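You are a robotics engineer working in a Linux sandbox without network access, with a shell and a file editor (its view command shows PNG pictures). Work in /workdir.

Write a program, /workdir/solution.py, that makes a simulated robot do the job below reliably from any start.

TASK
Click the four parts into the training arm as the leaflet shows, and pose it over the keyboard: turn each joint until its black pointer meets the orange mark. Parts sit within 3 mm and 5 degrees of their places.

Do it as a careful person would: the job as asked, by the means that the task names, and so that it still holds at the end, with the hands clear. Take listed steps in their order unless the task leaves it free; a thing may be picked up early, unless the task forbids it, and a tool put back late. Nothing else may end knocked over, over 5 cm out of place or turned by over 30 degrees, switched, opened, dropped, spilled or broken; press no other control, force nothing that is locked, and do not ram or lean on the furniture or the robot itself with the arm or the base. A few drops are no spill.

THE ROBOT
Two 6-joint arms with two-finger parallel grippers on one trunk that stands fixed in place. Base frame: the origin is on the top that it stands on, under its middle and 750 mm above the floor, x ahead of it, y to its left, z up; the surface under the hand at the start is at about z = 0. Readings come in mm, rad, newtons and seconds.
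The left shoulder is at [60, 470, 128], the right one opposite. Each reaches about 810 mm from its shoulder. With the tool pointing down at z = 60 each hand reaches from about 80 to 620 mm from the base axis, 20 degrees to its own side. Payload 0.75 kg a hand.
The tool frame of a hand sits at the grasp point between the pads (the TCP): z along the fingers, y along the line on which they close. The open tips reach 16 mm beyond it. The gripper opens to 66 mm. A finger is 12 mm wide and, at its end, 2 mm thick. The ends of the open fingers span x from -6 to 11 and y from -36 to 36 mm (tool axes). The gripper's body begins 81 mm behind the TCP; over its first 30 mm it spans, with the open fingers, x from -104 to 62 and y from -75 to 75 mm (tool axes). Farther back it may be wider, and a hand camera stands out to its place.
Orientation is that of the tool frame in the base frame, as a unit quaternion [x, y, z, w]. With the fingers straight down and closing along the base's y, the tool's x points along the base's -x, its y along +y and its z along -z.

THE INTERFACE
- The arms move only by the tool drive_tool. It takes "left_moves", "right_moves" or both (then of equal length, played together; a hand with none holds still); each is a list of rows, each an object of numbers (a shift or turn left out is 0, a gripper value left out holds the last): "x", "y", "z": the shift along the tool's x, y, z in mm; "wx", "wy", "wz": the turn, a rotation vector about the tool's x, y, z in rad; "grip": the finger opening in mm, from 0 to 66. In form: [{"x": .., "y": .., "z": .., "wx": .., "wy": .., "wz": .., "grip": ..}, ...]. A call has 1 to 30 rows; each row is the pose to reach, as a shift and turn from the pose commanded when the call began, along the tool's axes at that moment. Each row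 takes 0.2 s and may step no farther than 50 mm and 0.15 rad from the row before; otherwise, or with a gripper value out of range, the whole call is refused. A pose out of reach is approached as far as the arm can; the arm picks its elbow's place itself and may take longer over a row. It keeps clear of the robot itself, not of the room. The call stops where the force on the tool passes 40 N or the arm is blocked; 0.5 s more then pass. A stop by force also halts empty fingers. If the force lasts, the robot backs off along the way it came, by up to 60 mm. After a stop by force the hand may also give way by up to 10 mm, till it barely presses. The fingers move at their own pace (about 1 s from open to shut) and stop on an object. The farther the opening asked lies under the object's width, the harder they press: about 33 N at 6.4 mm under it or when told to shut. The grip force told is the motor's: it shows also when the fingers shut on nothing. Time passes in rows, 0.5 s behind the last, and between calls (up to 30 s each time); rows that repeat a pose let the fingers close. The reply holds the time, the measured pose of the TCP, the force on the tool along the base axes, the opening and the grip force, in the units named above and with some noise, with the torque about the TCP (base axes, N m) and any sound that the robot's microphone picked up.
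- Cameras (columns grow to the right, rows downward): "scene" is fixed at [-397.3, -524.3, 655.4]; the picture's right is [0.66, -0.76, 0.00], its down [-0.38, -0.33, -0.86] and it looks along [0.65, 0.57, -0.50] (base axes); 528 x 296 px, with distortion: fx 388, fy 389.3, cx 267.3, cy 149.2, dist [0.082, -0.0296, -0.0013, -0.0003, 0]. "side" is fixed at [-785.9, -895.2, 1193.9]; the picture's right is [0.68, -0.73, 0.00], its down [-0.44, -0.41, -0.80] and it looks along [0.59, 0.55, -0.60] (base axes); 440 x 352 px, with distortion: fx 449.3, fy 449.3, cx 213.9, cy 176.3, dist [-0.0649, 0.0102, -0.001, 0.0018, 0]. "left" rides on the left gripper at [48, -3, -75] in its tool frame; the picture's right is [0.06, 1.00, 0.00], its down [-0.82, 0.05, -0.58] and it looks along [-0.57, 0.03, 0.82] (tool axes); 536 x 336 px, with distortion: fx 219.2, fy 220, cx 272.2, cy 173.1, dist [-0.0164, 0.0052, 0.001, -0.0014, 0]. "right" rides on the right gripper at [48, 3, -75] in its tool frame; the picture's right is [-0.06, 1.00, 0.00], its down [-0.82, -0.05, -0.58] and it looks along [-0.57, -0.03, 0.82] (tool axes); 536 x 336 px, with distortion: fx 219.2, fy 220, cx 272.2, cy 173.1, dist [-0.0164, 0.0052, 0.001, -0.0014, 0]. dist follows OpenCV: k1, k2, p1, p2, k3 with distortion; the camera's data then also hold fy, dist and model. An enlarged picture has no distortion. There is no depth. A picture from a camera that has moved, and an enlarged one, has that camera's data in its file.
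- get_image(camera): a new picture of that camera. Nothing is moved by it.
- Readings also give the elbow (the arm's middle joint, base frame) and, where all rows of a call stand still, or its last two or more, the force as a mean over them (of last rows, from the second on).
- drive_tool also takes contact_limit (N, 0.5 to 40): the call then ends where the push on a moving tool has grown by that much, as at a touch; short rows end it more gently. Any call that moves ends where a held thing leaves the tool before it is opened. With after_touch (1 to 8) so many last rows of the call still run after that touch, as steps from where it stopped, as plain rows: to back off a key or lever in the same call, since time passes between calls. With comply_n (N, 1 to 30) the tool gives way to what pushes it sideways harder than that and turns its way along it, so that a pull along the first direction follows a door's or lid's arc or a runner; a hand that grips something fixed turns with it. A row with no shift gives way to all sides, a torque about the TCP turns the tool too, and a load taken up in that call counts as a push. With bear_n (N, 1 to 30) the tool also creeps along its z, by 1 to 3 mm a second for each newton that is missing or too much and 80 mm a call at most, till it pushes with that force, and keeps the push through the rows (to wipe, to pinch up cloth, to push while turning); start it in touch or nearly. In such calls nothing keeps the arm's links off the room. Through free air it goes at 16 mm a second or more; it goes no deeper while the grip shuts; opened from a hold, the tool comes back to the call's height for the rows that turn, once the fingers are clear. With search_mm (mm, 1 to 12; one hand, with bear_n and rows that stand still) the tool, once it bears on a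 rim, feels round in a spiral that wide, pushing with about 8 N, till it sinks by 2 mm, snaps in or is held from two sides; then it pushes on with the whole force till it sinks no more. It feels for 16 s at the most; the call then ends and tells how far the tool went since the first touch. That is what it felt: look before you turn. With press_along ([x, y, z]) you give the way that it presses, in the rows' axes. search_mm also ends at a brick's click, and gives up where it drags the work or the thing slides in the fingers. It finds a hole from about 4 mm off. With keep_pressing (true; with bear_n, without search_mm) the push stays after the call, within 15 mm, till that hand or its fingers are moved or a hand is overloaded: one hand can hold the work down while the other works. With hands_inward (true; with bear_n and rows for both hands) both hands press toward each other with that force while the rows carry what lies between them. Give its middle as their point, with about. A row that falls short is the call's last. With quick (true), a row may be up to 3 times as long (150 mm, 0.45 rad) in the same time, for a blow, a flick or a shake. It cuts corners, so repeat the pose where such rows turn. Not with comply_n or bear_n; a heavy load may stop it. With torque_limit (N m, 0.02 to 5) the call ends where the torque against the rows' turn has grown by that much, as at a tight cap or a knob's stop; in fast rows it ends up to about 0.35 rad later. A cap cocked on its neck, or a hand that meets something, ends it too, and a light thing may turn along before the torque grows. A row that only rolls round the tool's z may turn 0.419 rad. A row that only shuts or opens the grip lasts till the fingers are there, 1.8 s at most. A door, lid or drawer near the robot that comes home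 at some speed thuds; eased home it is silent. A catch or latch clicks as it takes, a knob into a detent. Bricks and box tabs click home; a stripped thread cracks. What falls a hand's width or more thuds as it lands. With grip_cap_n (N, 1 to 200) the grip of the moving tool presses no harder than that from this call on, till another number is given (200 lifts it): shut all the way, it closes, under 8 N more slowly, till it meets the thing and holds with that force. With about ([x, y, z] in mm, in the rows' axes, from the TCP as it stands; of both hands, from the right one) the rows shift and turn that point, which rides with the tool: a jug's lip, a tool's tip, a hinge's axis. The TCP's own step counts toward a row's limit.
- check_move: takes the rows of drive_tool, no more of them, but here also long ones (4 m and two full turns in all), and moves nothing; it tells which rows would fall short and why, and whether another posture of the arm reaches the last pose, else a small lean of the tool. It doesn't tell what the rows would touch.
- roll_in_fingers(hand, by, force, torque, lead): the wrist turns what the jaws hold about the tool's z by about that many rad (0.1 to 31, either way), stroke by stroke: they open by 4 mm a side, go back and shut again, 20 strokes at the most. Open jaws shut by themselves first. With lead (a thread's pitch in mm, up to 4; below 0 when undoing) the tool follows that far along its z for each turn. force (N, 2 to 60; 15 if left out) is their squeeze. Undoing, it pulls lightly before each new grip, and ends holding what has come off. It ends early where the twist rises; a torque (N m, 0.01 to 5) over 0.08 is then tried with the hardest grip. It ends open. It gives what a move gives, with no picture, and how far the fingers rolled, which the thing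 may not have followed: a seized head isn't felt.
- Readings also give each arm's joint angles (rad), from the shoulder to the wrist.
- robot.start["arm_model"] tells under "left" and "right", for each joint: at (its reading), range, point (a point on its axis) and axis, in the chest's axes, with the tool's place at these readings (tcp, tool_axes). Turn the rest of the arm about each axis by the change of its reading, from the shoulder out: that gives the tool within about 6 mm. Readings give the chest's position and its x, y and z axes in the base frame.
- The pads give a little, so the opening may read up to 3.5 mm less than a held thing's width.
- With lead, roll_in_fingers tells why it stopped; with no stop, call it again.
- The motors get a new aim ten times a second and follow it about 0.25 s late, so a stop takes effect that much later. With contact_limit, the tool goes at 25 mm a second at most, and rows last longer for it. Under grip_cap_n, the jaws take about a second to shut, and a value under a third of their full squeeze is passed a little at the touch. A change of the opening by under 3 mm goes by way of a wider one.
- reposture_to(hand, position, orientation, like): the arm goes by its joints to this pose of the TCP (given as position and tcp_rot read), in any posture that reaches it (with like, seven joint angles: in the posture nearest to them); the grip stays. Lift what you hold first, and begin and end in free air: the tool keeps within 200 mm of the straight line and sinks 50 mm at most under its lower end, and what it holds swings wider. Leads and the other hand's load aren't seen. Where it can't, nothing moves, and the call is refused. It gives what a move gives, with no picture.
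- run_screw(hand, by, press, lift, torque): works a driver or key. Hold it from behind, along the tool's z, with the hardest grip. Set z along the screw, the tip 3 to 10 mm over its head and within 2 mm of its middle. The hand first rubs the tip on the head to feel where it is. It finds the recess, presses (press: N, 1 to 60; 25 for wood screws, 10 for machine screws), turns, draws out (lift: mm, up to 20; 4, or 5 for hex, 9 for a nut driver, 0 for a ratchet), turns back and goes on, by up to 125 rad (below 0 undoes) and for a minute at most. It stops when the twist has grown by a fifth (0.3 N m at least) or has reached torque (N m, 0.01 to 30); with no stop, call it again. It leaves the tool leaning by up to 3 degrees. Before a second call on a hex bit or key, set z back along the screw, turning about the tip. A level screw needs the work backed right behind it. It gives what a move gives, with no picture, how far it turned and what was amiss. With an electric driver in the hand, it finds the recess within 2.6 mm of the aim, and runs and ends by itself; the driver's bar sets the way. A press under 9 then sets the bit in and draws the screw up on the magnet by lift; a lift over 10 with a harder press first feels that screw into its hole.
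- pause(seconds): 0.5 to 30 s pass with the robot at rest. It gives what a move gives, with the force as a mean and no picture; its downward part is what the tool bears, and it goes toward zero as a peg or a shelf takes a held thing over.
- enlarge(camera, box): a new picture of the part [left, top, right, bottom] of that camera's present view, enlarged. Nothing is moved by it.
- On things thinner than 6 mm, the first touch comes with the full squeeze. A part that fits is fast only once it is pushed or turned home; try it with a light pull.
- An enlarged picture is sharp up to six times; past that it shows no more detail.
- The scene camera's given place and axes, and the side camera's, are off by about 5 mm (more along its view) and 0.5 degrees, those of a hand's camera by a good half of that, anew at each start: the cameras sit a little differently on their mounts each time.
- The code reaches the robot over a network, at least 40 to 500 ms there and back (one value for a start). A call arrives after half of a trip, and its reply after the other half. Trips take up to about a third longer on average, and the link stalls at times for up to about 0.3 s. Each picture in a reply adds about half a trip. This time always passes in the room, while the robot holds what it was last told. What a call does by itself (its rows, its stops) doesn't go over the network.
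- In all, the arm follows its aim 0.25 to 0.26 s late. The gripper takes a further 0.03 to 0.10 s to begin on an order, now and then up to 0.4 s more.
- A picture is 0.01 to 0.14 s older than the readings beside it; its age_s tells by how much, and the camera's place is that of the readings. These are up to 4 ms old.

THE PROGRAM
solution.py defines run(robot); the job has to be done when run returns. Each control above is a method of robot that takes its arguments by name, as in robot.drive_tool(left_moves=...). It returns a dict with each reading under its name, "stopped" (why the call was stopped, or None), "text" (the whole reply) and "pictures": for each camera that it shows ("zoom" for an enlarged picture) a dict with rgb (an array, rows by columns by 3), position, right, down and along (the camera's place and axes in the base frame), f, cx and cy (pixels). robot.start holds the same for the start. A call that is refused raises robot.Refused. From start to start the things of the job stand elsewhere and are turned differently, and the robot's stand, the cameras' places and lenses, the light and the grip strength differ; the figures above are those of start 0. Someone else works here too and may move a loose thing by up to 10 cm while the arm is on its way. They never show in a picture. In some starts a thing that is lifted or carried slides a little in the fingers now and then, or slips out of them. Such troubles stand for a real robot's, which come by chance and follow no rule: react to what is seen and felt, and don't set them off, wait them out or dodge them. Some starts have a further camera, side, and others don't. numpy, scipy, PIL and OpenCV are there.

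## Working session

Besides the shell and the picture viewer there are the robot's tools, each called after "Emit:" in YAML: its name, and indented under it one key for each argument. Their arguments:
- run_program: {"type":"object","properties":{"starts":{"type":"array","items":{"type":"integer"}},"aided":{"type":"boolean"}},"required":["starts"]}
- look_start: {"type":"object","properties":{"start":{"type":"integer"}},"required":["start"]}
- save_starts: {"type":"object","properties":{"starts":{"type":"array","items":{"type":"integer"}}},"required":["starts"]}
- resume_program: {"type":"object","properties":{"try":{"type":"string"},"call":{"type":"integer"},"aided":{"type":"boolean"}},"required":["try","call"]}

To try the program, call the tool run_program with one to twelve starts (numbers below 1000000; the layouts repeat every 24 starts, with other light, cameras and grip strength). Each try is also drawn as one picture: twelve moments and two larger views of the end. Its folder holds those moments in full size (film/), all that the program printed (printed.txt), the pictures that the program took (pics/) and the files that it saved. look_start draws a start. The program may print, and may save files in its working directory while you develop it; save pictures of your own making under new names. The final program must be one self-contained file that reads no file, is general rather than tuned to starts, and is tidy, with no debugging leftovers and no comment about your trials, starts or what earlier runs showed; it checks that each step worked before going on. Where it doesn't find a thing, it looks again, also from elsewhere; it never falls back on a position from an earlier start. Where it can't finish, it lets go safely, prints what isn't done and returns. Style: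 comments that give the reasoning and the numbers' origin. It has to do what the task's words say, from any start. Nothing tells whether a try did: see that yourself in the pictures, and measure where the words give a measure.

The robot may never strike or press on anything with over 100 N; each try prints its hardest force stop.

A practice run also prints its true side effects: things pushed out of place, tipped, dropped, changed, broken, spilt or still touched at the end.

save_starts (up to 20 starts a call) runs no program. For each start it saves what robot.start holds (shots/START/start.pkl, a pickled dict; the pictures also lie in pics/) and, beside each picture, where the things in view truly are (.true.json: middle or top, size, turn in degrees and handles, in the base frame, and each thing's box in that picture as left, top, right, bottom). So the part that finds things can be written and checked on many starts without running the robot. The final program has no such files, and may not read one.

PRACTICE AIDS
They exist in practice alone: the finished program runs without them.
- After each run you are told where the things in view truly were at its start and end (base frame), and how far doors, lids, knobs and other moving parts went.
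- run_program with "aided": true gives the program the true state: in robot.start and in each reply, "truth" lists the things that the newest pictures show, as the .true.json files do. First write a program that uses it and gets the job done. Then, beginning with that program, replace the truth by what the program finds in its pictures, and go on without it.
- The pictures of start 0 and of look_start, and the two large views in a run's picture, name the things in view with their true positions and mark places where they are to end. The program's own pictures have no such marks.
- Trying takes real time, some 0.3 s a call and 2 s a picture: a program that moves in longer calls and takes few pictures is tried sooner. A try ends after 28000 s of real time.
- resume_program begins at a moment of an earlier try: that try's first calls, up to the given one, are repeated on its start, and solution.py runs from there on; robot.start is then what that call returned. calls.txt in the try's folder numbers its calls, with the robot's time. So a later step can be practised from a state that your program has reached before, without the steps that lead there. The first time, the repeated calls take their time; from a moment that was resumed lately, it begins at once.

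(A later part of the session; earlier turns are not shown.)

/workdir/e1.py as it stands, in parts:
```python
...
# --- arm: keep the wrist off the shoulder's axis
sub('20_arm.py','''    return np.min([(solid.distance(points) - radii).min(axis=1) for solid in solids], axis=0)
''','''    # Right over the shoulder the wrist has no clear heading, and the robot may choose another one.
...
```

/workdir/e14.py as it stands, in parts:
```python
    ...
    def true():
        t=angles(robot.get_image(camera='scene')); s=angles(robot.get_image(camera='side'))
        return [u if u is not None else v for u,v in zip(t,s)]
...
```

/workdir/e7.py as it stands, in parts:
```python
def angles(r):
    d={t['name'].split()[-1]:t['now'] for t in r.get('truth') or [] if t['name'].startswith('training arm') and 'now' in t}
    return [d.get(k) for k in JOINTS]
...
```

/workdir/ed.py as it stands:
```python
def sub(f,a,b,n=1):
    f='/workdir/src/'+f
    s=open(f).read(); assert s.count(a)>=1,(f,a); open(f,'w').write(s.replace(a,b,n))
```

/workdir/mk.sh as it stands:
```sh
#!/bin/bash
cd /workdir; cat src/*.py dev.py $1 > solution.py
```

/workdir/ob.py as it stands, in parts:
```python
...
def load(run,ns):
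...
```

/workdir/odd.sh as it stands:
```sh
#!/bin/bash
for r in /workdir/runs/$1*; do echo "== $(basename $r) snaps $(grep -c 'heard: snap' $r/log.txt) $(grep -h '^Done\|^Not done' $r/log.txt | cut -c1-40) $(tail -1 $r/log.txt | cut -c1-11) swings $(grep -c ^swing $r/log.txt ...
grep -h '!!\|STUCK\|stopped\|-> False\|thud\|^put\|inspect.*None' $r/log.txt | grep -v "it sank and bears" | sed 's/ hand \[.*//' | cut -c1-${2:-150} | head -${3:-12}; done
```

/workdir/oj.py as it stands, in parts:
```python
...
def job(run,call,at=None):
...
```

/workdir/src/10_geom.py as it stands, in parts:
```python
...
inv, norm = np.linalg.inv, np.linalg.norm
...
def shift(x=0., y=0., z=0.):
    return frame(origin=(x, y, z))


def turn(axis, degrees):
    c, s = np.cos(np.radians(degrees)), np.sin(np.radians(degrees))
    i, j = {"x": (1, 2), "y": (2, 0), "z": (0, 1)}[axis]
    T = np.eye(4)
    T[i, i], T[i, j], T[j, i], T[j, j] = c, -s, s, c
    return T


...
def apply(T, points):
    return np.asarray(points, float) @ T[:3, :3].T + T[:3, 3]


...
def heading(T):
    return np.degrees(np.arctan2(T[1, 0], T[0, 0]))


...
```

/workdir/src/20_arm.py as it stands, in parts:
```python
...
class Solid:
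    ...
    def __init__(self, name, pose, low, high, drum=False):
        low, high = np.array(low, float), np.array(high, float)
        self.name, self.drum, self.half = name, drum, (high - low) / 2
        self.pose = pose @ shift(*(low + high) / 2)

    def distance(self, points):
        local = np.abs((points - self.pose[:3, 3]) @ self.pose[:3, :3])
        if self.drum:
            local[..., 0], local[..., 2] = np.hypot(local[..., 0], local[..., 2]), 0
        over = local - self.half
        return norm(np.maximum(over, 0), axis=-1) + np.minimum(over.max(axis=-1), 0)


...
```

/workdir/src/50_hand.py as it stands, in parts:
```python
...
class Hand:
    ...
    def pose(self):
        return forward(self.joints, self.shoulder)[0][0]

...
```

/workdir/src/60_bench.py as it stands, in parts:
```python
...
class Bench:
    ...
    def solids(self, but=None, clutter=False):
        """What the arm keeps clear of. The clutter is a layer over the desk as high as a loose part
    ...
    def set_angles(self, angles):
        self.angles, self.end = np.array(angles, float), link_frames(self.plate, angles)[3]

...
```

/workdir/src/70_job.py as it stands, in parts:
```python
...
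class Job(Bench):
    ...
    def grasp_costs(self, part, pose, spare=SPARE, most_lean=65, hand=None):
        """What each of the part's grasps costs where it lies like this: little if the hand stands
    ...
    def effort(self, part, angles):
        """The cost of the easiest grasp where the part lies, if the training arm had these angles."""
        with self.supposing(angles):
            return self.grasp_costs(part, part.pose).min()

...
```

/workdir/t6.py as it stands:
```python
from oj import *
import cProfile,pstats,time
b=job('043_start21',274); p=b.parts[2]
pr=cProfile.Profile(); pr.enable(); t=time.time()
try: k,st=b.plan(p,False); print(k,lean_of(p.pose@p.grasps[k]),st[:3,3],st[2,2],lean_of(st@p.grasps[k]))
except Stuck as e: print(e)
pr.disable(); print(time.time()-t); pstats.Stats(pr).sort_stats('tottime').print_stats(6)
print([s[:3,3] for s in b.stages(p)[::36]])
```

```bash
cd /workdir && cat > e4.py <<'E'
from ed import sub
sub('20_arm.py','''        local = np.abs((points - self.pose[:3, 3]) @ self.pose[:3, :3])
        if self.drum:
            local[..., 0], local[..., 2] = np.hypot(local[..., 0], local[..., 2]), 0
        over = local - self.half
        return norm(np.maximum(over, 0), axis=-1) + np.minimum(over.max(axis=-1), 0)
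''','''        """How far outside these points are; below 0 inside."""
        local = np.abs(self.back[:3, :3] @ np.reshape(points, (-1, 3)).T + self.back[:3, 3:])
        if self.drum:
            local[0], local[2] = np.hypot(local[0], local[2]), 0
        over = local - self.half[:, None]
        return (norm(np.maximum(over, 0), axis=0) + np.minimum(over.max(axis=0), 0)).reshape(np.shape(points)[:-1])
''')
sub('20_arm.py','''        self.pose = pose @ shift(*(low + high) / 2)
''','''        self.pose = pose @ shift(*(low + high) / 2)
        self.back = inv(self.pose)
''')
E
python3 e4.py; python3 t6.py | cut -c1-150 | head -12
cat > mc.py <<'E'
"how often is a displaced part out of the left hand's reach, and what helps"
from oj import *
import collections
rng=np.random.default_rng(int(sys.argv[1]))
b=job('043_start11',144); b.left.shoulder=b.left.told_shoulder; b.left.offsets=np.zeros(6)
res=collections.Counter()
for s in [0,1,2,3,5,6,7,8,9,10,11,12,14,15,16,17,18,19,20,21,22,23,28]:
    T={}
    for f in glob.glob('/workdir/shots/%d/pics/*.true.json'%s):
        for t in json.load(open(f))['things']: T[t['name']]=t
    y0={1:260,7:260,9:260,22:260,3:160,8:160,15:160,20:160,23:160}.get(s,210)
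    b.plate=shift(170,y0); b.set_angles([90,0,45,-45])
    sty=T['stylus']; b.rack=shift(*sty['centre'][:2])@turn('z',sty['yaw'])@shift(-100)
    for p in b.parts:
        t=T[p.name]; p.lost=p.seated=False; p.pose=shift(*t['centre'][:2])@turn('z',t['yaw'])@p.rests[0]
    for p in b.parts[:3]:
        home=p.pose
        if p.on_end:
            b.set_angles(b.marks)
            for q in b.parts[:2]: q.seated=True
        for n in range(int(sys.argv[2])):
            for _ in range(100):
                a=rng.random()*2*np.pi; r=rng.uniform(45,100)
                p.pose=shift(r*np.cos(a),r*np.sin(a))@home
                pts=apply(p.pose,p.points); pts[:,2]+=.5
                if p.pose[0,3]>-10 and min(x.distance(pts).min() for x in b.solids(p.name)+b.left.foot if x.name not in('desk','arm'))>12: break
            else: continue
            e=b.effort(p,b.angles); how='left' if e<4 else 'left hard' if e<np.inf else None
            if not how and p.on_end and min(b.effort(p,np.r_[a,b.angles[1:]]) for a in (45,60,90))<4: how='turret'
            if not how and b.grasp_costs(p,p.pose,hand=b.right).min()<np.inf: how='right'
            if not how:
                e=b.grasp_costs(p,p.pose,6).min(); er=b.grasp_costs(p,p.pose,6,hand=b.right).min(); how='narrow' if e<np.inf else 'narrow right' if er<np.inf else 'NONE'
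                print(s,p.name,(p.pose[:3,3]-[0,y0-210,0]).round(),round(heading(p.pose)),how)
            res[p.name[:5],how]+=1
        p.pose=home
for k in sorted(res): print(k,res[k])
E
time python3 mc.py 0 10
```

```text
338 33.488542874832994 [259.93 359.38   0.  ] 1.0 54.99999999999999
15.404762029647827
         1450453 function calls (1447824 primitive calls) in 15.404 seconds

   Ordered by: internal time
   List reduced from 202 to 6 due to restriction <6>

   ncalls  tottime  percall  cumtime  percall filename:lineno(function)
    31881    7.064    0.000   10.251    0.000 <string>:147(distance)
   103948    1.568    0.000    1.568    0.000 {method 'reduce' of 'numpy.ufunc' objects}
      932    0.918    0.001   12.840    0.014 <string>:156(clearance)
5 signal lamp [480. -59.   0.] 128 NONE
12 radio receiver [401. -42.   0.] 36 narrow
12 radio receiver [396. -36.   0.] 36 NONE
12 radio receiver [390. -45.   0.] 36 NONE
('batte', 'left') 222
('batte', 'right') 8
('radio', 'NONE') 2
('radio', 'left') 226
('radio', 'left hard') 1
('radio', 'narrow') 1
('signa', 'NONE') 1
('signa', 'left') 222
('signa', 'left hard') 1
('signa', 'turret') 6
real	1m6.169s
user	1m2.141s
sys	0m4.211s
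```

```bash
cd /workdir && ./mk.sh && python3 -m pyflakes solution.py 2>/dev/null | head; python3 -c "import ast;ast.parse(open('solution.py').read())"
```

```text
(no output)
```

Emit:
run_program:
  starts: [10,11,21,28,1015,1024]
  aided: true

```text
start 10: the program ran to its end; ended at 806 s after 423 calls; force stops 0; side effects: none; picture: runs/045_start10/film.png
truly, at the start (base frame, mm): battery pack middle [67.0, -70.0, 18.0], turned 112.0 degrees; radio receiver middle [303.0, 183.0, 25.0], turned 33.0 degrees; signal lamp middle [383.0, 19.0, 16.0], turned 159.0 degrees; stylus middle [297.0, 51.0, 63.0], turned 4.0 degrees; usb stick middle [372.0, -192.0, 154.0], turned -177.0 degrees; disc tray middle [451.0, -214.0, 262.0], slid to 0.0 (shut 0.0, open 130.0); right mouse button middle [318.0, -73.0, 23.0], slid to -0.0 (shut 0.0, open 1.0); scroll wheel middle [325.0, -59.0, 22.0], turned to -0.0 degrees (shut 0.0, open 360.0); left mouse button middle [322.0, -44.0, 23.0], slid to -0.0 (shut 0.0, open 1.0); training arm shoulder middle [192.0, 210.0, 196.0], turned to 0.0 degrees (shut -30.0, open 75.0); mouse middle [295.0, -55.0, 18.0], turned -98.0 degrees; training arm elbow middle [192.0, 274.0, 166.0], turned to 45.0 degrees (shut -75.0, open 45.0); training arm wrist middle [192.0, 348.0, 145.0], turned to -45.0 degrees (shut -75.0, open 75.0); keypad enter key middle [479.0, 2.0, 21.0], slid to -0.0 (shut 0.0, open 4.0); keypad point key middle [469.0, 21.0, 20.0], slid to -0.0 (shut 0.0, open 4.0); keypad three key middle [488.0, 21.0, 22.0], slid to -0.0 (shut 0.0, open 4.0)
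truly, at the end (base frame, mm): battery pack middle [120.0, 246.0, 32.0], turned -89.0 degrees; radio receiver middle [120.0, 168.0, 39.0], turned -91.0 degrees; signal lamp middle [465.0, 284.0, 144.0], turned -164.0 degrees; stylus middle [492.0, 291.0, 121.0], turned -66.0 degrees; training arm wrist middle [464.0, 284.0, 128.0], turned to -14.8 degrees (shut -75.0, open 75.0); training arm elbow middle [385.0, 262.0, 138.0], turned to -44.5 degrees (shut -75.0, open 45.0); training arm shoulder middle [273.0, 232.0, 147.0], turned to 60.8 degrees (shut -30.0, open 75.0); training arm leaflet middle [265.0, -285.0, 115.0], turned -90.0 degrees; left alt key middle [461.0, 356.0, 20.0], slid to -0.0 (shut 0.0, open 4.0); letter x key middle [480.0, 350.0, 22.0], slid to -0.0 (shut 0.0, open 4.0); letter c key middle [480.0, 331.0, 22.0], slid to -0.0 (shut 0.0, open 4.0); letter z key middle [480.0, 369.0, 22.0], slid to -0.0 (shut 0.0, open 4.0); left system key middle [460.0, 380.0, 20.0], slid to -0.0 (shut 0.0, open 4.0); letter d key middle [499.0, 341.0, 23.0], slid to -0.0 (shut 0.0, open 4.0); letter s key middle [499.0, 360.0, 23.0], slid to -0.0 (shut 0.0, open 4.0); letter v key middle [481.0, 312.0, 22.0], slid to -0.0 (shut 0.0, open 4.0)
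truly, parts that move: disc tray slides from 0 (shut) to 130 (open) mm: 0 at the start, 0 to 0 on the way, 0 at the end; right mouse button slides from 0 (shut) to 1 (open) mm: -0 at the start, -0 to -0 on the way, -0 at the end; scroll wheel turns from 0 (shut) to 360 (open) degrees: -0 at the start, -0 to -0 on the way, -0 at the end; left mouse button slides from 0 (shut) to 1 (open) mm: -0 at the start, -0 to -0 on the way, -0 at the end; training arm shoulder turns from -30 (shut) to 75 (open) degrees: 0 at the start, 0 to 60.8 on the way, 60.8 at the end; training arm elbow turns from -75 (shut) to 45 (open) degrees: 45 at the start, -44.8 to 45 on the way, -44.5 at the end; training arm wrist turns from -75 (shut) to 75 (open) degrees: -45 at the start, -45.4 to -14.8 on the way, -14.8 at the end; keypad enter key slides from 0 (shut) to 4 (open) mm: -0 at the start, -0 to -0 on the way, -0 at the end

start 11: the program ran to its end; ended at 1380 s after 599 calls; force stops 0; side effects: none; picture: runs/045_start11/film.png
truly, at the start (base frame, mm): battery pack middle [145.0, 52.0, 25.0], turned 2.0 degrees; radio receiver middle [204.0, -57.0, 25.0], turned 159.0 degrees; signal lamp middle [288.0, 222.0, 16.0], turned 69.0 degrees; stylus middle [327.0, 58.0, 63.0], turned 2.0 degrees; usb stick middle [372.0, -192.0, 154.0], turned -177.0 degrees; training arm wrist middle [192.0, 348.0, 145.0], turned to -45.0 degrees (shut -75.0, open 75.0); training arm elbow middle [192.0, 274.0, 166.0], turned to 45.0 degrees (shut -75.0, open 45.0); left mouse button middle [322.0, -44.0, 23.0], slid to -0.0 (shut 0.0, open 1.0); training arm shoulder middle [192.0, 210.0, 196.0], turned to 0.0 degrees (shut -30.0, open 75.0); scroll wheel middle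 [325.0, -59.0, 22.0], turned to -0.0 degrees (shut 0.0, open 360.0); right mouse button middle [318.0, -73.0, 23.0], slid to -0.0 (shut 0.0, open 1.0); mouse middle [295.0, -55.0, 18.0], turned -98.0 degrees; disc tray middle [451.0, -214.0, 262.0], slid to 0.0 (shut 0.0, open 130.0); arm kit rack middle [227.0, 55.0, 40.0], turned 2.0 degrees; keypad point key middle [469.0, 21.0, 20.0], slid to -0.0 (shut 0.0, open 4.0); keypad enter key middle [479.0, 2.0, 21.0], slid to -0.0 (shut 0.0, open 4.0)
truly, at the end (base frame, mm): battery pack middle [120.0, 246.0, 32.0], turned -90.0 degrees; radio receiver middle [120.0, 168.0, 39.0], turned -90.0 degrees; signal lamp middle [466.0, 282.0, 145.0], turned 15.0 degrees; stylus middle [492.0, 289.0, 122.0], turned 7.0 degrees; training arm wrist middle [465.0, 282.0, 129.0], turned to -14.8 degrees (shut -75.0, open 75.0); training arm elbow middle [385.0, 261.0, 139.0], turned to -44.6 degrees (shut -75.0, open 45.0); training arm shoulder middle [273.0, 231.0, 147.0], turned to 60.6 degrees (shut -30.0, open 75.0); training arm leaflet middle [260.0, -277.0, 115.0], turned -88.0 degrees; left alt key middle [461.0, 356.0, 20.0], slid to -0.0 (shut 0.0, open 4.0); letter x key middle [480.0, 350.0, 22.0], slid to -0.0 (shut 0.0, open 4.0); letter c key middle [481.0, 331.0, 22.0], slid to -0.0 (shut 0.0, open 4.0); letter z key middle [480.0, 369.0, 22.0], slid to -0.0 (shut 0.0, open 4.0); left system key middle [460.0, 380.0, 20.0], slid to -0.0 (shut 0.0, open 4.0); letter d key middle [499.0, 340.0, 23.0], slid to -0.0 (shut 0.0, open 4.0); letter s key middle [499.0, 360.0, 23.0], slid to -0.0 (shut 0.0, open 4.0); letter v key middle [481.0, 311.0, 22.0], slid to -0.0 (shut 0.0, open 4.0)
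truly, parts that move: training arm wrist turns from -75 (shut) to 75 (open) degrees: -45 at the start, -45.3 to -14.8 on the way, -14.8 at the end; training arm elbow turns from -75 (shut) to 45 (open) degrees: 45 at the start, -45 to 45 on the way, -44.6 at the end; left mouse button slides from 0 (shut) to 1 (open) mm: -0 at the start, -0 to -0 on the way, -0 at the end; training arm shoulder turns from -30 (shut) to 75 (open) degrees: 0 at the start, 0 to 60.6 on the way, 60.6 at the end; scroll wheel turns from 0 (shut) to 360 (open) degrees: -0 at the start, -0 to -0 on the way, -0 at the end; right mouse button slides from 0 (shut) to 1 (open) mm: -0 at the start, -0 to -0 on the way, -0 at the end; disc tray slides from 0 (shut) to 130 (open) mm: 0 at the start, 0 to 0 on the way, 0 at the end; keypad point key slides from 0 (shut) to 4 (open) mm: -0 at the start, -0 to -0 on the way, -0 at the end

start 21: the program ran to its end; ended at 1170 s after 507 calls; force stops 0; side effects: none; picture: runs/045_start21/film.png
truly, at the start (base frame, mm): battery pack middle [195.0, -35.0, 18.0], turned -91.0 degrees; radio receiver middle [222.0, 52.0, 32.0], turned 12.0 degrees; signal lamp middle [272.0, 4.0, 10.0], turned 5.0 degrees; stylus middle [328.0, 74.0, 63.0], turned 12.0 degrees; usb stick middle [372.0, -191.0, 154.0], turned -178.0 degrees; training arm shoulder middle [192.0, 210.0, 196.0], turned to 0.0 degrees (shut -30.0, open 75.0); training arm elbow middle [192.0, 274.0, 166.0], turned to 45.0 degrees (shut -75.0, open 45.0); left mouse button middle [322.0, -44.0, 23.0], slid to -0.0 (shut 0.0, open 1.0); scroll wheel middle [325.0, -59.0, 22.0], turned to -0.0 degrees (shut 0.0, open 360.0); right mouse button middle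 [318.0, -73.0, 23.0], slid to -0.0 (shut 0.0, open 1.0); disc tray middle [450.0, -214.0, 262.0], slid to 0.1 (shut 0.0, open 130.0); mouse middle [295.0, -55.0, 18.0], turned -98.0 degrees; training arm wrist middle [192.0, 348.0, 145.0], turned to -45.0 degrees (shut -75.0, open 75.0); keypad point key middle [469.0, 21.0, 20.0], slid to -0.0 (shut 0.0, open 4.0); keypad enter key middle [479.0, 2.0, 21.0], slid to -0.0 (shut 0.0, open 4.0); keypad zero key middle [468.0, 49.0, 20.0], slid to -0.0 (shut 0.0, open 4.0)
truly, at the end (base frame, mm): battery pack middle [120.0, 246.0, 32.0], turned -90.0 degrees; radio receiver middle [120.0, 168.0, 39.0], turned -91.0 degrees; signal lamp middle [466.0, 282.0, 144.0], turned -75.0 degrees; stylus middle [492.0, 289.0, 121.0], turned -50.0 degrees; training arm wrist middle [464.0, 281.0, 129.0], turned to -14.9 degrees (shut -75.0, open 75.0); training arm elbow middle [385.0, 261.0, 138.0], turned to -44.3 degrees (shut -75.0, open 45.0); training arm shoulder middle [273.0, 231.0, 147.0], turned to 60.6 degrees (shut -30.0, open 75.0); training arm leaflet middle [265.0, -285.0, 115.0], turned -90.0 degrees; left alt key middle [461.0, 356.0, 20.0], slid to -0.0 (shut 0.0, open 4.0); letter x key middle [480.0, 350.0, 22.0], slid to -0.0 (shut 0.0, open 4.0); letter z key middle [480.0, 369.0, 22.0], slid to -0.0 (shut 0.0, open 4.0); left system key middle [460.0, 380.0, 20.0], slid to -0.0 (shut 0.0, open 4.0); letter c key middle [481.0, 331.0, 22.0], slid to -0.0 (shut 0.0, open 4.0); letter s key middle [499.0, 360.0, 23.0], slid to -0.0 (shut 0.0, open 4.0); letter d key middle [499.0, 340.0, 23.0], slid to -0.0 (shut 0.0, open 4.0); letter v key middle [481.0, 311.0, 22.0], slid to -0.0 (shut 0.0, open 4.0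)
truly, parts that move: training arm shoulder turns from -30 (shut) to 75 (open) degrees: 0 at the start, 0 to 60.8 on the way, 60.6 at the end; training arm elbow turns from -75 (shut) to 45 (open) degrees: 45 at the start, -44.8 to 45 on the way, -44.3 at the end; left mouse button slides from 0 (shut) to 1 (open) mm: -0 at the start, -0 to -0 on the way, -0 at the end; scroll wheel turns from 0 (shut) to 360 (open) degrees: -0 at the start, -0 to -0 on the way, -0 at the end; right mouse button slides from 0 (shut) to 1 (open) mm: -0 at the start, -0 to -0 on the way, -0 at the end; disc tray slides from 0 (shut) to 130 (open) mm: 0.1 at the start, 0.1 to 0.1 on the way, 0.1 at the end; training arm wrist turns from -75 (shut) to 75 (open) degrees: -45 at the start, -45.3 to -14.9 on the way, -14.9 at the end; keypad point key slides from 0 (shut) to 4 (open) mm: -0 at the start, -0 to -0 on the way, -0 at the end

start 28: the program ran to its end; ended at 893 s after 468 calls; force stops 0; side effects: none; picture: runs/045_start28/film.png
truly, at the start (base frame, mm): battery pack middle [191.0, -65.0, 18.0], turned -166.0 degrees; radio receiver middle [386.0, 176.0, 25.0], turned -140.0 degrees; signal lamp middle [279.0, 171.0, 16.0], turned -91.0 degrees; stylus middle [326.0, 38.0, 63.0], turned -4.0 degrees; training arm shoulder middle [192.0, 210.0, 196.0], turned to 0.0 degrees (shut -30.0, open 75.0); usb stick middle [372.0, -192.0, 154.0], turned -177.0 degrees; training arm elbow middle [192.0, 274.0, 166.0], turned to 45.0 degrees (shut -75.0, open 45.0); eject button middle [388.0, -222.0, 255.0], slid to -0.0 (shut 0.0, open 1.0); left mouse button middle [322.0, -44.0, 23.0], slid to -0.0 (shut 0.0, open 1.0); scroll wheel middle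 [325.0, -59.0, 22.0], turned to -0.0 degrees (shut 0.0, open 360.0); right mouse button middle [318.0, -73.0, 23.0], slid to -0.0 (shut 0.0, open 1.0); disc tray middle [451.0, -214.0, 262.0], slid to 0.0 (shut 0.0, open 130.0); mouse middle [295.0, -55.0, 18.0], turned -98.0 degrees; training arm wrist middle [192.0, 348.0, 145.0], turned to -45.0 degrees (shut -75.0, open 75.0); keypad point key middle [469.0, 21.0, 20.0], slid to -0.0 (shut 0.0, open 4.0); keypad enter key middle [479.0, 2.0, 21.0], slid to -0.0 (shut 0.0, open 4.0)
truly, at the end (base frame, mm): battery pack middle [120.0, 246.0, 32.0], turned -91.0 degrees; radio receiver middle [120.0, 168.0, 39.0], turned -89.0 degrees; signal lamp middle [465.0, 283.0, 145.0], turned 105.0 degrees; stylus middle [492.0, 290.0, 121.0], turned -166.0 degrees; training arm wrist middle [464.0, 282.0, 129.0], turned to -14.9 degrees (shut -75.0, open 75.0); training arm elbow middle [385.0, 261.0, 139.0], turned to -44.1 degrees (shut -75.0, open 45.0); training arm shoulder middle [273.0, 231.0, 147.0], turned to 60.5 degrees (shut -30.0, open 75.0); training arm leaflet middle [265.0, -285.0, 115.0], turned -90.0 degrees; left alt key middle [461.0, 356.0, 20.0], slid to -0.0 (shut 0.0, open 4.0); letter x key middle [480.0, 350.0, 22.0], slid to -0.0 (shut 0.0, open 4.0); letter c key middle [481.0, 331.0, 22.0], slid to -0.0 (shut 0.0, open 4.0); letter z key middle [480.0, 369.0, 22.0], slid to -0.0 (shut 0.0, open 4.0); left system key middle [460.0, 380.0, 20.0], slid to -0.0 (shut 0.0, open 4.0); letter d key middle [499.0, 340.0, 23.0], slid to -0.0 (shut 0.0, open 4.0); letter s key middle [499.0, 360.0, 23.0], slid to -0.0 (shut 0.0, open 4.0); letter v key middle [481.0, 311.0, 22.0], slid to -0.0 (shut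 0.0, open 4.0)
truly, parts that move: training arm shoulder turns from -30 (shut) to 75 (open) degrees: 0 at the start, 0 to 60.5 on the way, 60.5 at the end; training arm elbow turns from -75 (shut) to 45 (open) degrees: 45 at the start, -44.7 to 45 on the way, -44.1 at the end; eject button slides from 0 (shut) to 1 (open) mm: -0 at the start, -0 to -0 on the way, -0 at the end; left mouse button slides from 0 (shut) to 1 (open) mm: -0 at the start, -0 to -0 on the way, -0 at the end; scroll wheel turns from 0 (shut) to 360 (open) degrees: -0 at the start, -0 to -0 on the way, -0 at the end; right mouse button slides from 0 (shut) to 1 (open) mm: -0 at the start, -0 to -0 on the way, -0 at the end; disc tray slides from 0 (shut) to 130 (open) mm: 0 at the start, 0 to 0 on the way, 0 at the end; training arm wrist turns from -75 (shut) to 75 (open) degrees: -45 at the start, -45.3 to -14.9 on the way, -14.9 at the end

start 1015: the program ran to its end; ended at 672 s after 208 calls; force stops 0; side effects: none; picture: runs/045_start1015/film.png
truly, at the start (base frame, mm): battery pack middle [92.0, 23.0, 18.0], turned -26.0 degrees; radio receiver middle [348.0, 179.0, 25.0], turned -24.0 degrees; signal lamp middle [385.0, 72.0, 16.0], turned -36.0 degrees; stylus middle [330.0, 105.0, 63.0], turned 0.0 degrees; twenty-four volt fan middle [425.0, -430.0, 13.0], turned -71.0 degrees; twenty-four volt fan rotor middle [425.0, -430.0, 11.0], turned to -0.0 degrees (shut 0.0, open 360.0); left control key middle [460.0, 456.0, 20.0], slid to -0.0 (shut 0.0, open 4.0); left system key middle [460.0, 430.0, 20.0], slid to -0.0 (shut 0.0, open 4.0); left alt key middle [461.0, 406.0, 20.0], slid to -0.0 (shut 0.0, open 4.0); left shift key middle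 [479.0, 450.0, 22.0], slid to -0.0 (shut 0.0, open 4.0); letter z key middle [480.0, 419.0, 22.0], slid to -0.0 (shut 0.0, open 4.0); letter x key middle [480.0, 400.0, 22.0], slid to -0.0 (shut 0.0, open 4.0); twelve volt fan middle [398.0, -560.0, 13.0], turned -94.0 degrees; caps lock key middle [498.0, 455.0, 23.0], slid to -0.0 (shut 0.0, open 4.0); letter a key middle [498.0, 429.0, 23.0], slid to -0.0 (shut 0.0, open 4.0); twelve volt fan rotor middle [398.0, -560.0, 11.0], turned to -0.0 degrees (shut 0.0, open 360.0)
truly, at the end (base frame, mm): battery pack middle [92.0, 23.0, 18.0], turned -26.0 degrees; radio receiver middle [120.0, 218.0, 39.0], turned -91.0 degrees; signal lamp middle [385.0, 72.0, 16.0], turned -36.0 degrees; stylus middle [330.0, 105.0, 63.0], turned 0.0 degrees; mouse middle [295.0, -5.0, 18.0], turned -98.0 degrees; arm kit rack middle [230.0, 105.0, 40.0], turned 0.0 degrees; right mouse button middle [318.0, -23.0, 23.0], slid to -0.0 (shut 0.0, open 1.0); left mouse button middle [322.0, 6.0, 23.0], slid to -0.0 (shut 0.0, open 1.0); twenty-four volt fan middle [425.0, -430.0, 13.0], turned -71.0 degrees; twenty-four volt fan rotor middle [425.0, -430.0, 11.0], turned to -0.0 degrees (shut 0.0, open 360.0); twelve volt fan middle [398.0, -560.0, 13.0], turned -94.0 degrees; twelve volt fan rotor middle [398.0, -560.0, 11.0], turned to -0.0 degrees (shut 0.0, open 360.0); usb stick middle [330.0, -391.0, 8.0], turned -22.0 degrees; blank disc middle [275.0, -500.0, 10.0], turned -90.0 degrees; training arm leaflet middle [265.0, -235.0, 115.0], turned -90.0 degrees; disc holder middle [275.0, -500.0, 10.0], turned -90.0 degrees
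truly, parts that move: twenty-four volt fan rotor turns from 0 (shut) to 360 (open) degrees: -0 at the start, -0 to -0 on the way, -0 at the end; left control key slides from 0 (shut) to 4 (open) mm: -0 at the start, -0 to -0 on the way, -0 at the end; left system key slides from 0 (shut) to 4 (open) mm: -0 at the start, -0 to -0 on the way, -0 at the end; left alt key slides from 0 (shut) to 4 (open) mm: -0 at the start, -0 to -0 on the way, -0 at the end; left shift key slides from 0 (shut) to 4 (open) mm: -0 at the start, -0 to -0 on the way, -0 at the end; letter z key slides from 0 (shut) to 4 (open) mm: -0 at the start, -0 to -0 on the way, -0 at the end; letter x key slides from 0 (shut) to 4 (open) mm: -0 at the start, -0 to -0 on the way, -0 at the end; caps lock key slides from 0 (shut) to 4 (open) mm: -0 at the start, -0 to -0 on the way, -0 at the end

start 1024: the program ran to its end; ended at 893 s after 486 calls; force stops 0; side effects: none; picture: runs/045_start1024/film.png
truly, at the start (base frame, mm): battery pack middle [110.0, -82.0, 18.0], turned 80.0 degrees; radio receiver middle [390.0, 144.0, 25.0], turned 119.0 degrees; signal lamp middle [347.0, 11.0, 16.0], turned 63.0 degrees; stylus middle [318.0, 68.0, 63.0], turned 0.0 degrees; training arm shoulder middle [192.0, 210.0, 196.0], turned to 0.0 degrees (shut -30.0, open 75.0); usb stick middle [372.0, -192.0, 154.0], turned -177.0 degrees; training arm elbow middle [192.0, 274.0, 166.0], turned to 45.0 degrees (shut -75.0, open 45.0); disc tray middle [451.0, -214.0, 262.0], slid to 0.0 (shut 0.0, open 130.0); left mouse button middle [322.0, -44.0, 23.0], slid to -0.0 (shut 0.0, open 1.0); scroll wheel middle [325.0, -59.0, 22.0], turned to -0.0 degrees (shut 0.0, open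 360.0); right mouse button middle [318.0, -73.0, 23.0], slid to -0.0 (shut 0.0, open 1.0); training arm wrist middle [192.0, 348.0, 145.0], turned to -45.0 degrees (shut -75.0, open 75.0); mouse middle [295.0, -55.0, 18.0], turned -98.0 degrees; training arm turret middle [192.0, 210.0, 68.0], turned to 90.0 degrees (shut -45.0, open 135.0); keypad enter key middle [479.0, 2.0, 21.0], slid to -0.0 (shut 0.0, open 4.0); keypad point key middle [469.0, 21.0, 20.0], slid to -0.0 (shut 0.0, open 4.0)
truly, at the end (base frame, mm): battery pack middle [120.0, 246.0, 32.0], turned 89.0 degrees; radio receiver middle [120.0, 168.0, 39.0], turned 89.0 degrees; signal lamp middle [465.0, 284.0, 145.0], turned -75.0 degrees; stylus middle [492.0, 291.0, 122.0], turned -174.0 degrees; training arm elbow middle [385.0, 262.0, 138.0], turned to -44.6 degrees (shut -75.0, open 45.0); training arm wrist middle [464.0, 283.0, 129.0], turned to -14.9 degrees (shut -75.0, open 75.0); training arm leaflet middle [265.0, -285.0, 115.0], turned -90.0 degrees; training arm shoulder middle [273.0, 232.0, 147.0], turned to 60.7 degrees (shut -30.0, open 75.0); usb stick middle [278.0, -421.0, 8.0], turned -114.0 degrees; usb stick middle [330.0, -441.0, 8.0], turned -22.0 degrees; disc tray middle [451.0, -214.0, 262.0], slid to 0.0 (shut 0.0, open 130.0); blank disc middle [275.0, -550.0, 10.0], turned -90.0 degrees; disc holder middle [275.0, -550.0, 10.0], turned -90.0 degrees; monitor screen middle [697.0, 251.0, 215.0], turned to 10.4 degrees (shut -5.0, open 22.0); left alt key middle [461.0, 356.0, 20.0], slid to -0.0 (shut 0.0, open 4.0); space key middle [462.0, 290.0, 20.0], slid to -0.0 (shut 0.0, open 4.0)
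truly, parts that move: training arm shoulder turns from -30 (shut) to 75 (open) degrees: 0 at the start, 0 to 60.7 on the way, 60.7 at the end; training arm elbow turns from -75 (shut) to 45 (open) degrees: 45 at the start, -44.9 to 45 on the way, -44.6 at the end; disc tray slides from 0 (shut) to 130 (open) mm: 0 at the start, 0 to 0 on the way, 0 at the end; left mouse button slides from 0 (shut) to 1 (open) mm: -0 at the start, -0 to -0 on the way, -0 at the end; scroll wheel turns from 0 (shut) to 360 (open) degrees: -0 at the start, -0 to -0 on the way, -0 at the end; right mouse button slides from 0 (shut) to 1 (open) mm: -0 at the start, -0 to -0 on the way, -0 at the end; training arm wrist turns from -75 (shut) to 75 (open) degrees: -45 at the start, -45.3 to -14.9 on the way, -14.9 at the end; training arm turret turns from -45 (shut) to 135 (open) degrees: 90 at the start, 14.9 to 90.1 on the way, 15.3 at the end
```

```bash
cd /workdir; ls runs | tail -14; ./odd.sh 045 200 18
```

```text
043_start10
043_start11
043_start2
043_start21
043_start28
043_start5
043_start6
043_start8
045_start10
045_start1015
045_start1024
045_start11
045_start21
045_start28
== 045_start10 snaps 4 Done. real 618 s  swings 4 surveys 1
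covered(signal) c146-146 t341 -> False
covered(signal) c228-228 t498 -> False
covered(stylus) c340-340 t662 -> False
== 045_start1015 snaps 1 Not done: clicking in the battery pack;  real 628 s  swings 0 surveys 1
plan(battery, False) c107-107 t291 STUCK there is no room to take the battery pack
plan(battery, False) c117-117 t326 STUCK there is no room to take the battery pack
plan(battery, False) c124-124 t351 STUCK there is no room to take the battery pack
plan(battery, False) c132-132 t381 STUCK there is no room to take the battery pack
plan(battery, False) c139-139 t408 STUCK there is no room to take the battery pack
plan(battery, False) c147-147 t436 STUCK there is no room to take the battery pack
plan(battery, False) c154-154 t463 STUCK there is no room to take the battery pack
plan(battery, False) c161-161 t489 STUCK there is no room to take the battery pack
plan(battery, False) c168-168 t515 STUCK there is no room to take the battery pack
plan(battery, False) c175-175 t542 STUCK there is no room to take the battery pack
plan(battery, False) c182-182 t567 STUCK there is no room to take the battery pack
plan(battery, False) c191-191 t598 STUCK there is no room to take the battery pack
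plan(battery, False) c199-199 t627 STUCK there is no room to take the battery pack
plan(battery, False) c206-206 t658 STUCK there is no room to take the battery pack
persist(., battery) c107-207 t670 STUCK there is no room to take the battery pack
== 045_start1024 snaps 4 Done. real 671 s  swings 4 surveys 1
put([334.8 396.2   0. ] y150.0 t0.0) c140-151 t328 -> None
covered(signal) c189-189 t419 -> False
covered(signal) c280-280 t581 -> False
covered(stylus) c372-372 t719 -> False
== 045_start11 snaps 4 Done. real 1142 s swings 4 surveys 1
put([375.7 301.4   0. ] y-30.0 t0.0) c181-193 t479 -> None
put([375.7 301.4   0. ] y180.0 t0.0) c214-225 t573 -> None
put([375.7 301.4   0. ] y-30.0 t0.0) c245-253 t655 -> None
put([375.7 301.4   0. ] y-90.0 t0.0) c271-283 t747 -> None
put([166.8 -29.2   0. ] y120.0 t0.0) c304-319 t850 -> None
covered(signal) c327-327 t870 -> False
covered(signal) c416-416 t1056 -> False
covered(stylus) c497-497 t1201 -> False
== 045_start21 snaps 4 Done. real 926 s  swings 4 surveys 2
   ** t345.5 stopped stopped in row 11 (left hand): the held thing left the tool; the commanded pose is now the measured one
press_in(battery, [0. 0. 0.] y0.0 t0.0) c137-138 t346 STUCK the left arm was stopped: stopped in row 11 (left hand): the held thing left the tool; the commanded pose is now the measured one
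identify(battery, [ 84.7 103.5  44. ]) c139-145 t364 -> False [ 83.4  98.8 104.2] y61.4 t15.9 | pack [-33.0, 137.0, 18.0][-126.0, 0]
covered(signal) c194-194 t491 -> False
covered(signal) c273-273 t663 -> False
put([334.4 399.7   9.8] y126.0 t90.1) c287-298 t725 -> None
covered(signal) c305-305 t743 -> False
put([319.9 389.1   0. ] y30.0 t0.0) c317-327 t807 -> None
covered(signal) c334-334 t827 -> False
covered(stylus) c410-410 t981 -> False
== 045_start28 snaps 4 Done. real 700 s  swings 4 surveys 1
   !! c129 short 21 mm 2.1 deg; q0 [-1.32, 0.49, 1.64, -0.01, 0.51, 0.01] goal [-1.32, 0.39, 1.56, -0.01, 0.68, 0.01] now [-1.32, 0.42, 1.57, -0.01, 0.68, 0.01] 
covered(signal) c144-144 t342 -> False
covered(signal) c229-229 t498 -> False
put([253.7 362.7   0. ] y180.0 t0.0) c244-253 t551 -> None
covered(signal) c262-262 t575 -> False
covered(stylus) c350-350 t711 -> False
```

```bash
cd /workdir && sed -n '/^likely_places(battery/,$p' runs/045_start1015/log.txt | sed 's/ hand \[.*//' | cut -c1-190 | head -70
```

```text
likely_places(battery) c72-72 t198 -> ([108.  39.  35.], [357. 168.  20.], [354. 201.  20.], [423. 255.  35.]) 
  f024 identify 0.81 [2.54, 0.61, -0.51, 0.72, -0.12, -1.04] [28, 29]
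  f025 identify 0.33 [0.08, 0.86, -0.54, 14.47, -8.16, 0.34] [28, 29]
  f026 identify 0.19 [0.43, -0.15, -0.35, -10.69, -0.6, -10.91] [28, 29]
  f027 identify 0.25 [1.2, 4.0, 0.91, 6.96, -3.6, -0.28] [28, 29]
  f028 identify 0.75 [-0.11, 0.08, 0.13, -0.26, 0.2, -0.02] [28, 29, 30]
  f029 identify 0.76 [-0.12, 0.08, 0.13, -0.25, 0.48, -30.01] [28, 29, 30]
  f030 identify 0.10 [-0.38, 0.16, -0.09, 0.44, 0.1, 17.39] [28, 29, 30]
identify(battery, [108.  39.  35.]) c72-81 t228 -> True [95.4 24.8 -0.4] y155.0 t0.4 | pack [92.0, 23.0, 18.0][-26.0, 0]
plan(radio, False) c81-81 t228 -> (76, None)
  f031 pick 0.97 [-0.41, -0.56, 0.02, 0.38, -0.05, 0.39] [31]
  f032 check_hold 0.88 [0.26, 0.08, 0.08, 0.16, 0.26, 0.61] [32]
  f033 check_hold 0.90 [0.21, 0.09, 0.19, 0.19, 0.31, 0.59] [32]
check_hold() c90-91 t250 -> None [-1.  -0.  34.6] y-90.0 t170.5
pick(radio, 76) c81-91 t250 -> True
  f034 check_hold 0.58 [0.02, 0.08, 0.11, -0.09, -0.28, -0.37] [33]
  f035 check_hold 0.59 [-0.26, 0.05, 0.53, -0.01, -0.3, -0.31] [33]
check_hold() c93-94 t258 -> None [-1.1  0.1 34.7] y-90.4 t170.3
   ** t268.7 heard: snap
   ** t268.7 stopped stopped in row 3 (left hand): it sank and bears again, or is held from two sides; the commanded pose is now the measured one
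release() c99-101 t272 -> None
press_in(radio, [0. 0. 0.] y0.0 t0.0) c91-101 t272 -> None
  f036 inspect 0.99 [-0.2, -0.37, -0.08, -0.1, 0.07, -0.34] [34, 35]
inspect(radio) c101-107 t291 -> -0.08
persist(., radio) c81-107 t291 -> None
plan(battery, False) c107-107 t291 STUCK there is no room to take the battery pack
free_hand() c107-108 t301 -> None
  f037 identify 0.75 [-1.29, -0.14, -0.21, 0.65, -0.15, -1.01] [36, 37]
  f038 identify 0.35 [-1.5, -2.31, 0.21, -2.54, 0.21, -0.46] [36, 37]
  f039 identify 0.13 [-2.55, 1.13, -0.11, -6.39, -3.62, -11.56] [36, 37]
  f040 identify 0.26 [-2.39, 2.18, -1.85, 9.49, -1.68, -2.78] [36, 37]
  f041 identify 0.69 [0.04, -0.02, 0.04, -0.24, 0.0, 0.08] [36, 37, 38]
  f042 identify 0.12 [-0.71, -0.6, -0.57, -1.03, -0.13, -19.49] [36, 37, 38]
  f043 identify 0.10 [-0.19, 1.92, -0.38, 0.74, -1.39, 16.56] [36, 37, 38]
identify(battery, [95.4 24.7 17.6]) c108-117 t326 -> True [95.7 24.7 -0.2] y155.1 t0.4 | pack [92.0, 23.0, 18.0][-26.0, 0]
plan(battery, False) c117-117 t326 STUCK there is no room to take the battery pack
free_hand() c117-118 t337 -> None
  f044 identify 0.72 [-1.83, 0.03, -0.4, 0.44, -0.09, -0.98] [39, 40]
  f045 identify 0.41 [1.1, -1.07, 2.24, -2.84, 1.2, -0.85] [39, 40]
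  f046 identify 0.26 [-0.14, 1.57, 0.6, 4.69, -2.08, -1.73] [39, 40]
  f047 identify 0.12 [-1.02, -0.27, 1.45, -0.16, -0.6, -0.04] [39, 40]
  f048 identify 0.76 [-0.08, 0.02, -0.08, 0.25, 0.04, -0.07] [39, 40, 41]
  f049 identify 0.76 [-0.08, 0.02, -0.08, 0.28, 0.32, -30.06] [39, 40, 41]
  f050 identify 0.76 [-0.07, 0.02, -0.09, 0.23, -0.27, 29.9] [39, 40, 41]
identify(battery, [95.7 24.5 17.8]) c118-124 t351 -> True [95.3 24.8 -0.5] y155.0 t0.7 | pack [92.0, 23.0, 18.0][-26.0, 0]
plan(battery, False) c124-124 t351 STUCK there is no room to take the battery pack
free_hand() c124-125 t362 -> None
  f051 identify 0.74 [-1.27, -0.26, -0.35, 0.52, -0.24, -1.06] [42, 43]
  f052 identify 0.37 [-1.43, -2.62, -0.22, -2.26, 0.89, -0.99] [42, 43]
  f053 identify 0.20 [-3.68, 2.66, -1.97, 1.52, -3.72, -15.63] [42, 43]
  f054 identify 0.24 [-3.19, 1.78, -1.36, 8.64, -3.58, -1.28] [42, 43]
  f055 identify 0.70 [-0.07, 0.08, 0.21, -0.28, 0.17, -0.04] [42, 43, 44]
  f056 identify 0.16 [-0.95, -0.23, -0.5, -0.92, 0.16, -23.87] [42, 43, 44]
  f057 identify 0.17 [-0.08, 1.34, 0.03, 0.33, -0.98, 23.38] [42, 43, 44]
identify(battery, [95.3 24.6 17.5]) c125-132 t381 -> True [95.5 24.5 -0.1] y154.9 t0.3 | pack [92.0, 23.0, 18.0][-26.0, 0]
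plan(battery, False) c132-132 t381 STUCK there is no room to take the battery pack
free_hand() c132-133 t394 -> None
  f058 identify 0.71 [-1.46, -0.05, -0.44, 0.38, -0.06, -1.02] [45, 46]
  f059 identify 0.41 [1.63, -1.07, 2.38, -2.95, 1.31, -0.91] [45, 46]
  f060 identify 0.23 [0.34, 1.63, 0.91, 5.37, -2.55, -1.46] [45, 46]
  f061 identify 0.27 [1.91, 8.61, 0.65, 8.78, -4.45, -0.29] [45, 46]
  f062 identify 0.75 [-0.05, 0.01, -0.05, 0.28, 0.02, -0.04] [45, 46, 47]
  f063 identify 0.75 [-0.05, 0.01, -0.05, 0.3, 0.28, -30.03] [45, 46, 47]
  f064 identify 0.76 [-0.05, 0.01, -0.06, 0.24, -0.25, 29.94] [45, 46, 47]
identify(battery, [95.4 24.4 17.9]) c133-139 t408 -> True [95.4 24.6 -0.5] y154.9 t0.7 | pack [92.0, 23.0, 18.0][-26.0, 0]
plan(battery, False) c139-139 t408 STUCK there is no room to take the battery pack
free_hand() c139-140 t419 -> None
  f065 identify 0.75 [-1.24, 0.02, -0.23, 0.49, -0.42, -0.83] [48, 49]
  f066 identify 0.37 [-1.21, -2.19, 0.36, -2.47, 0.59, -0.68] [48, 49]
  f067 identify 0.19 [-3.85, 2.94, -2.29, 1.62, -2.89, -15.02] [48, 49]
```

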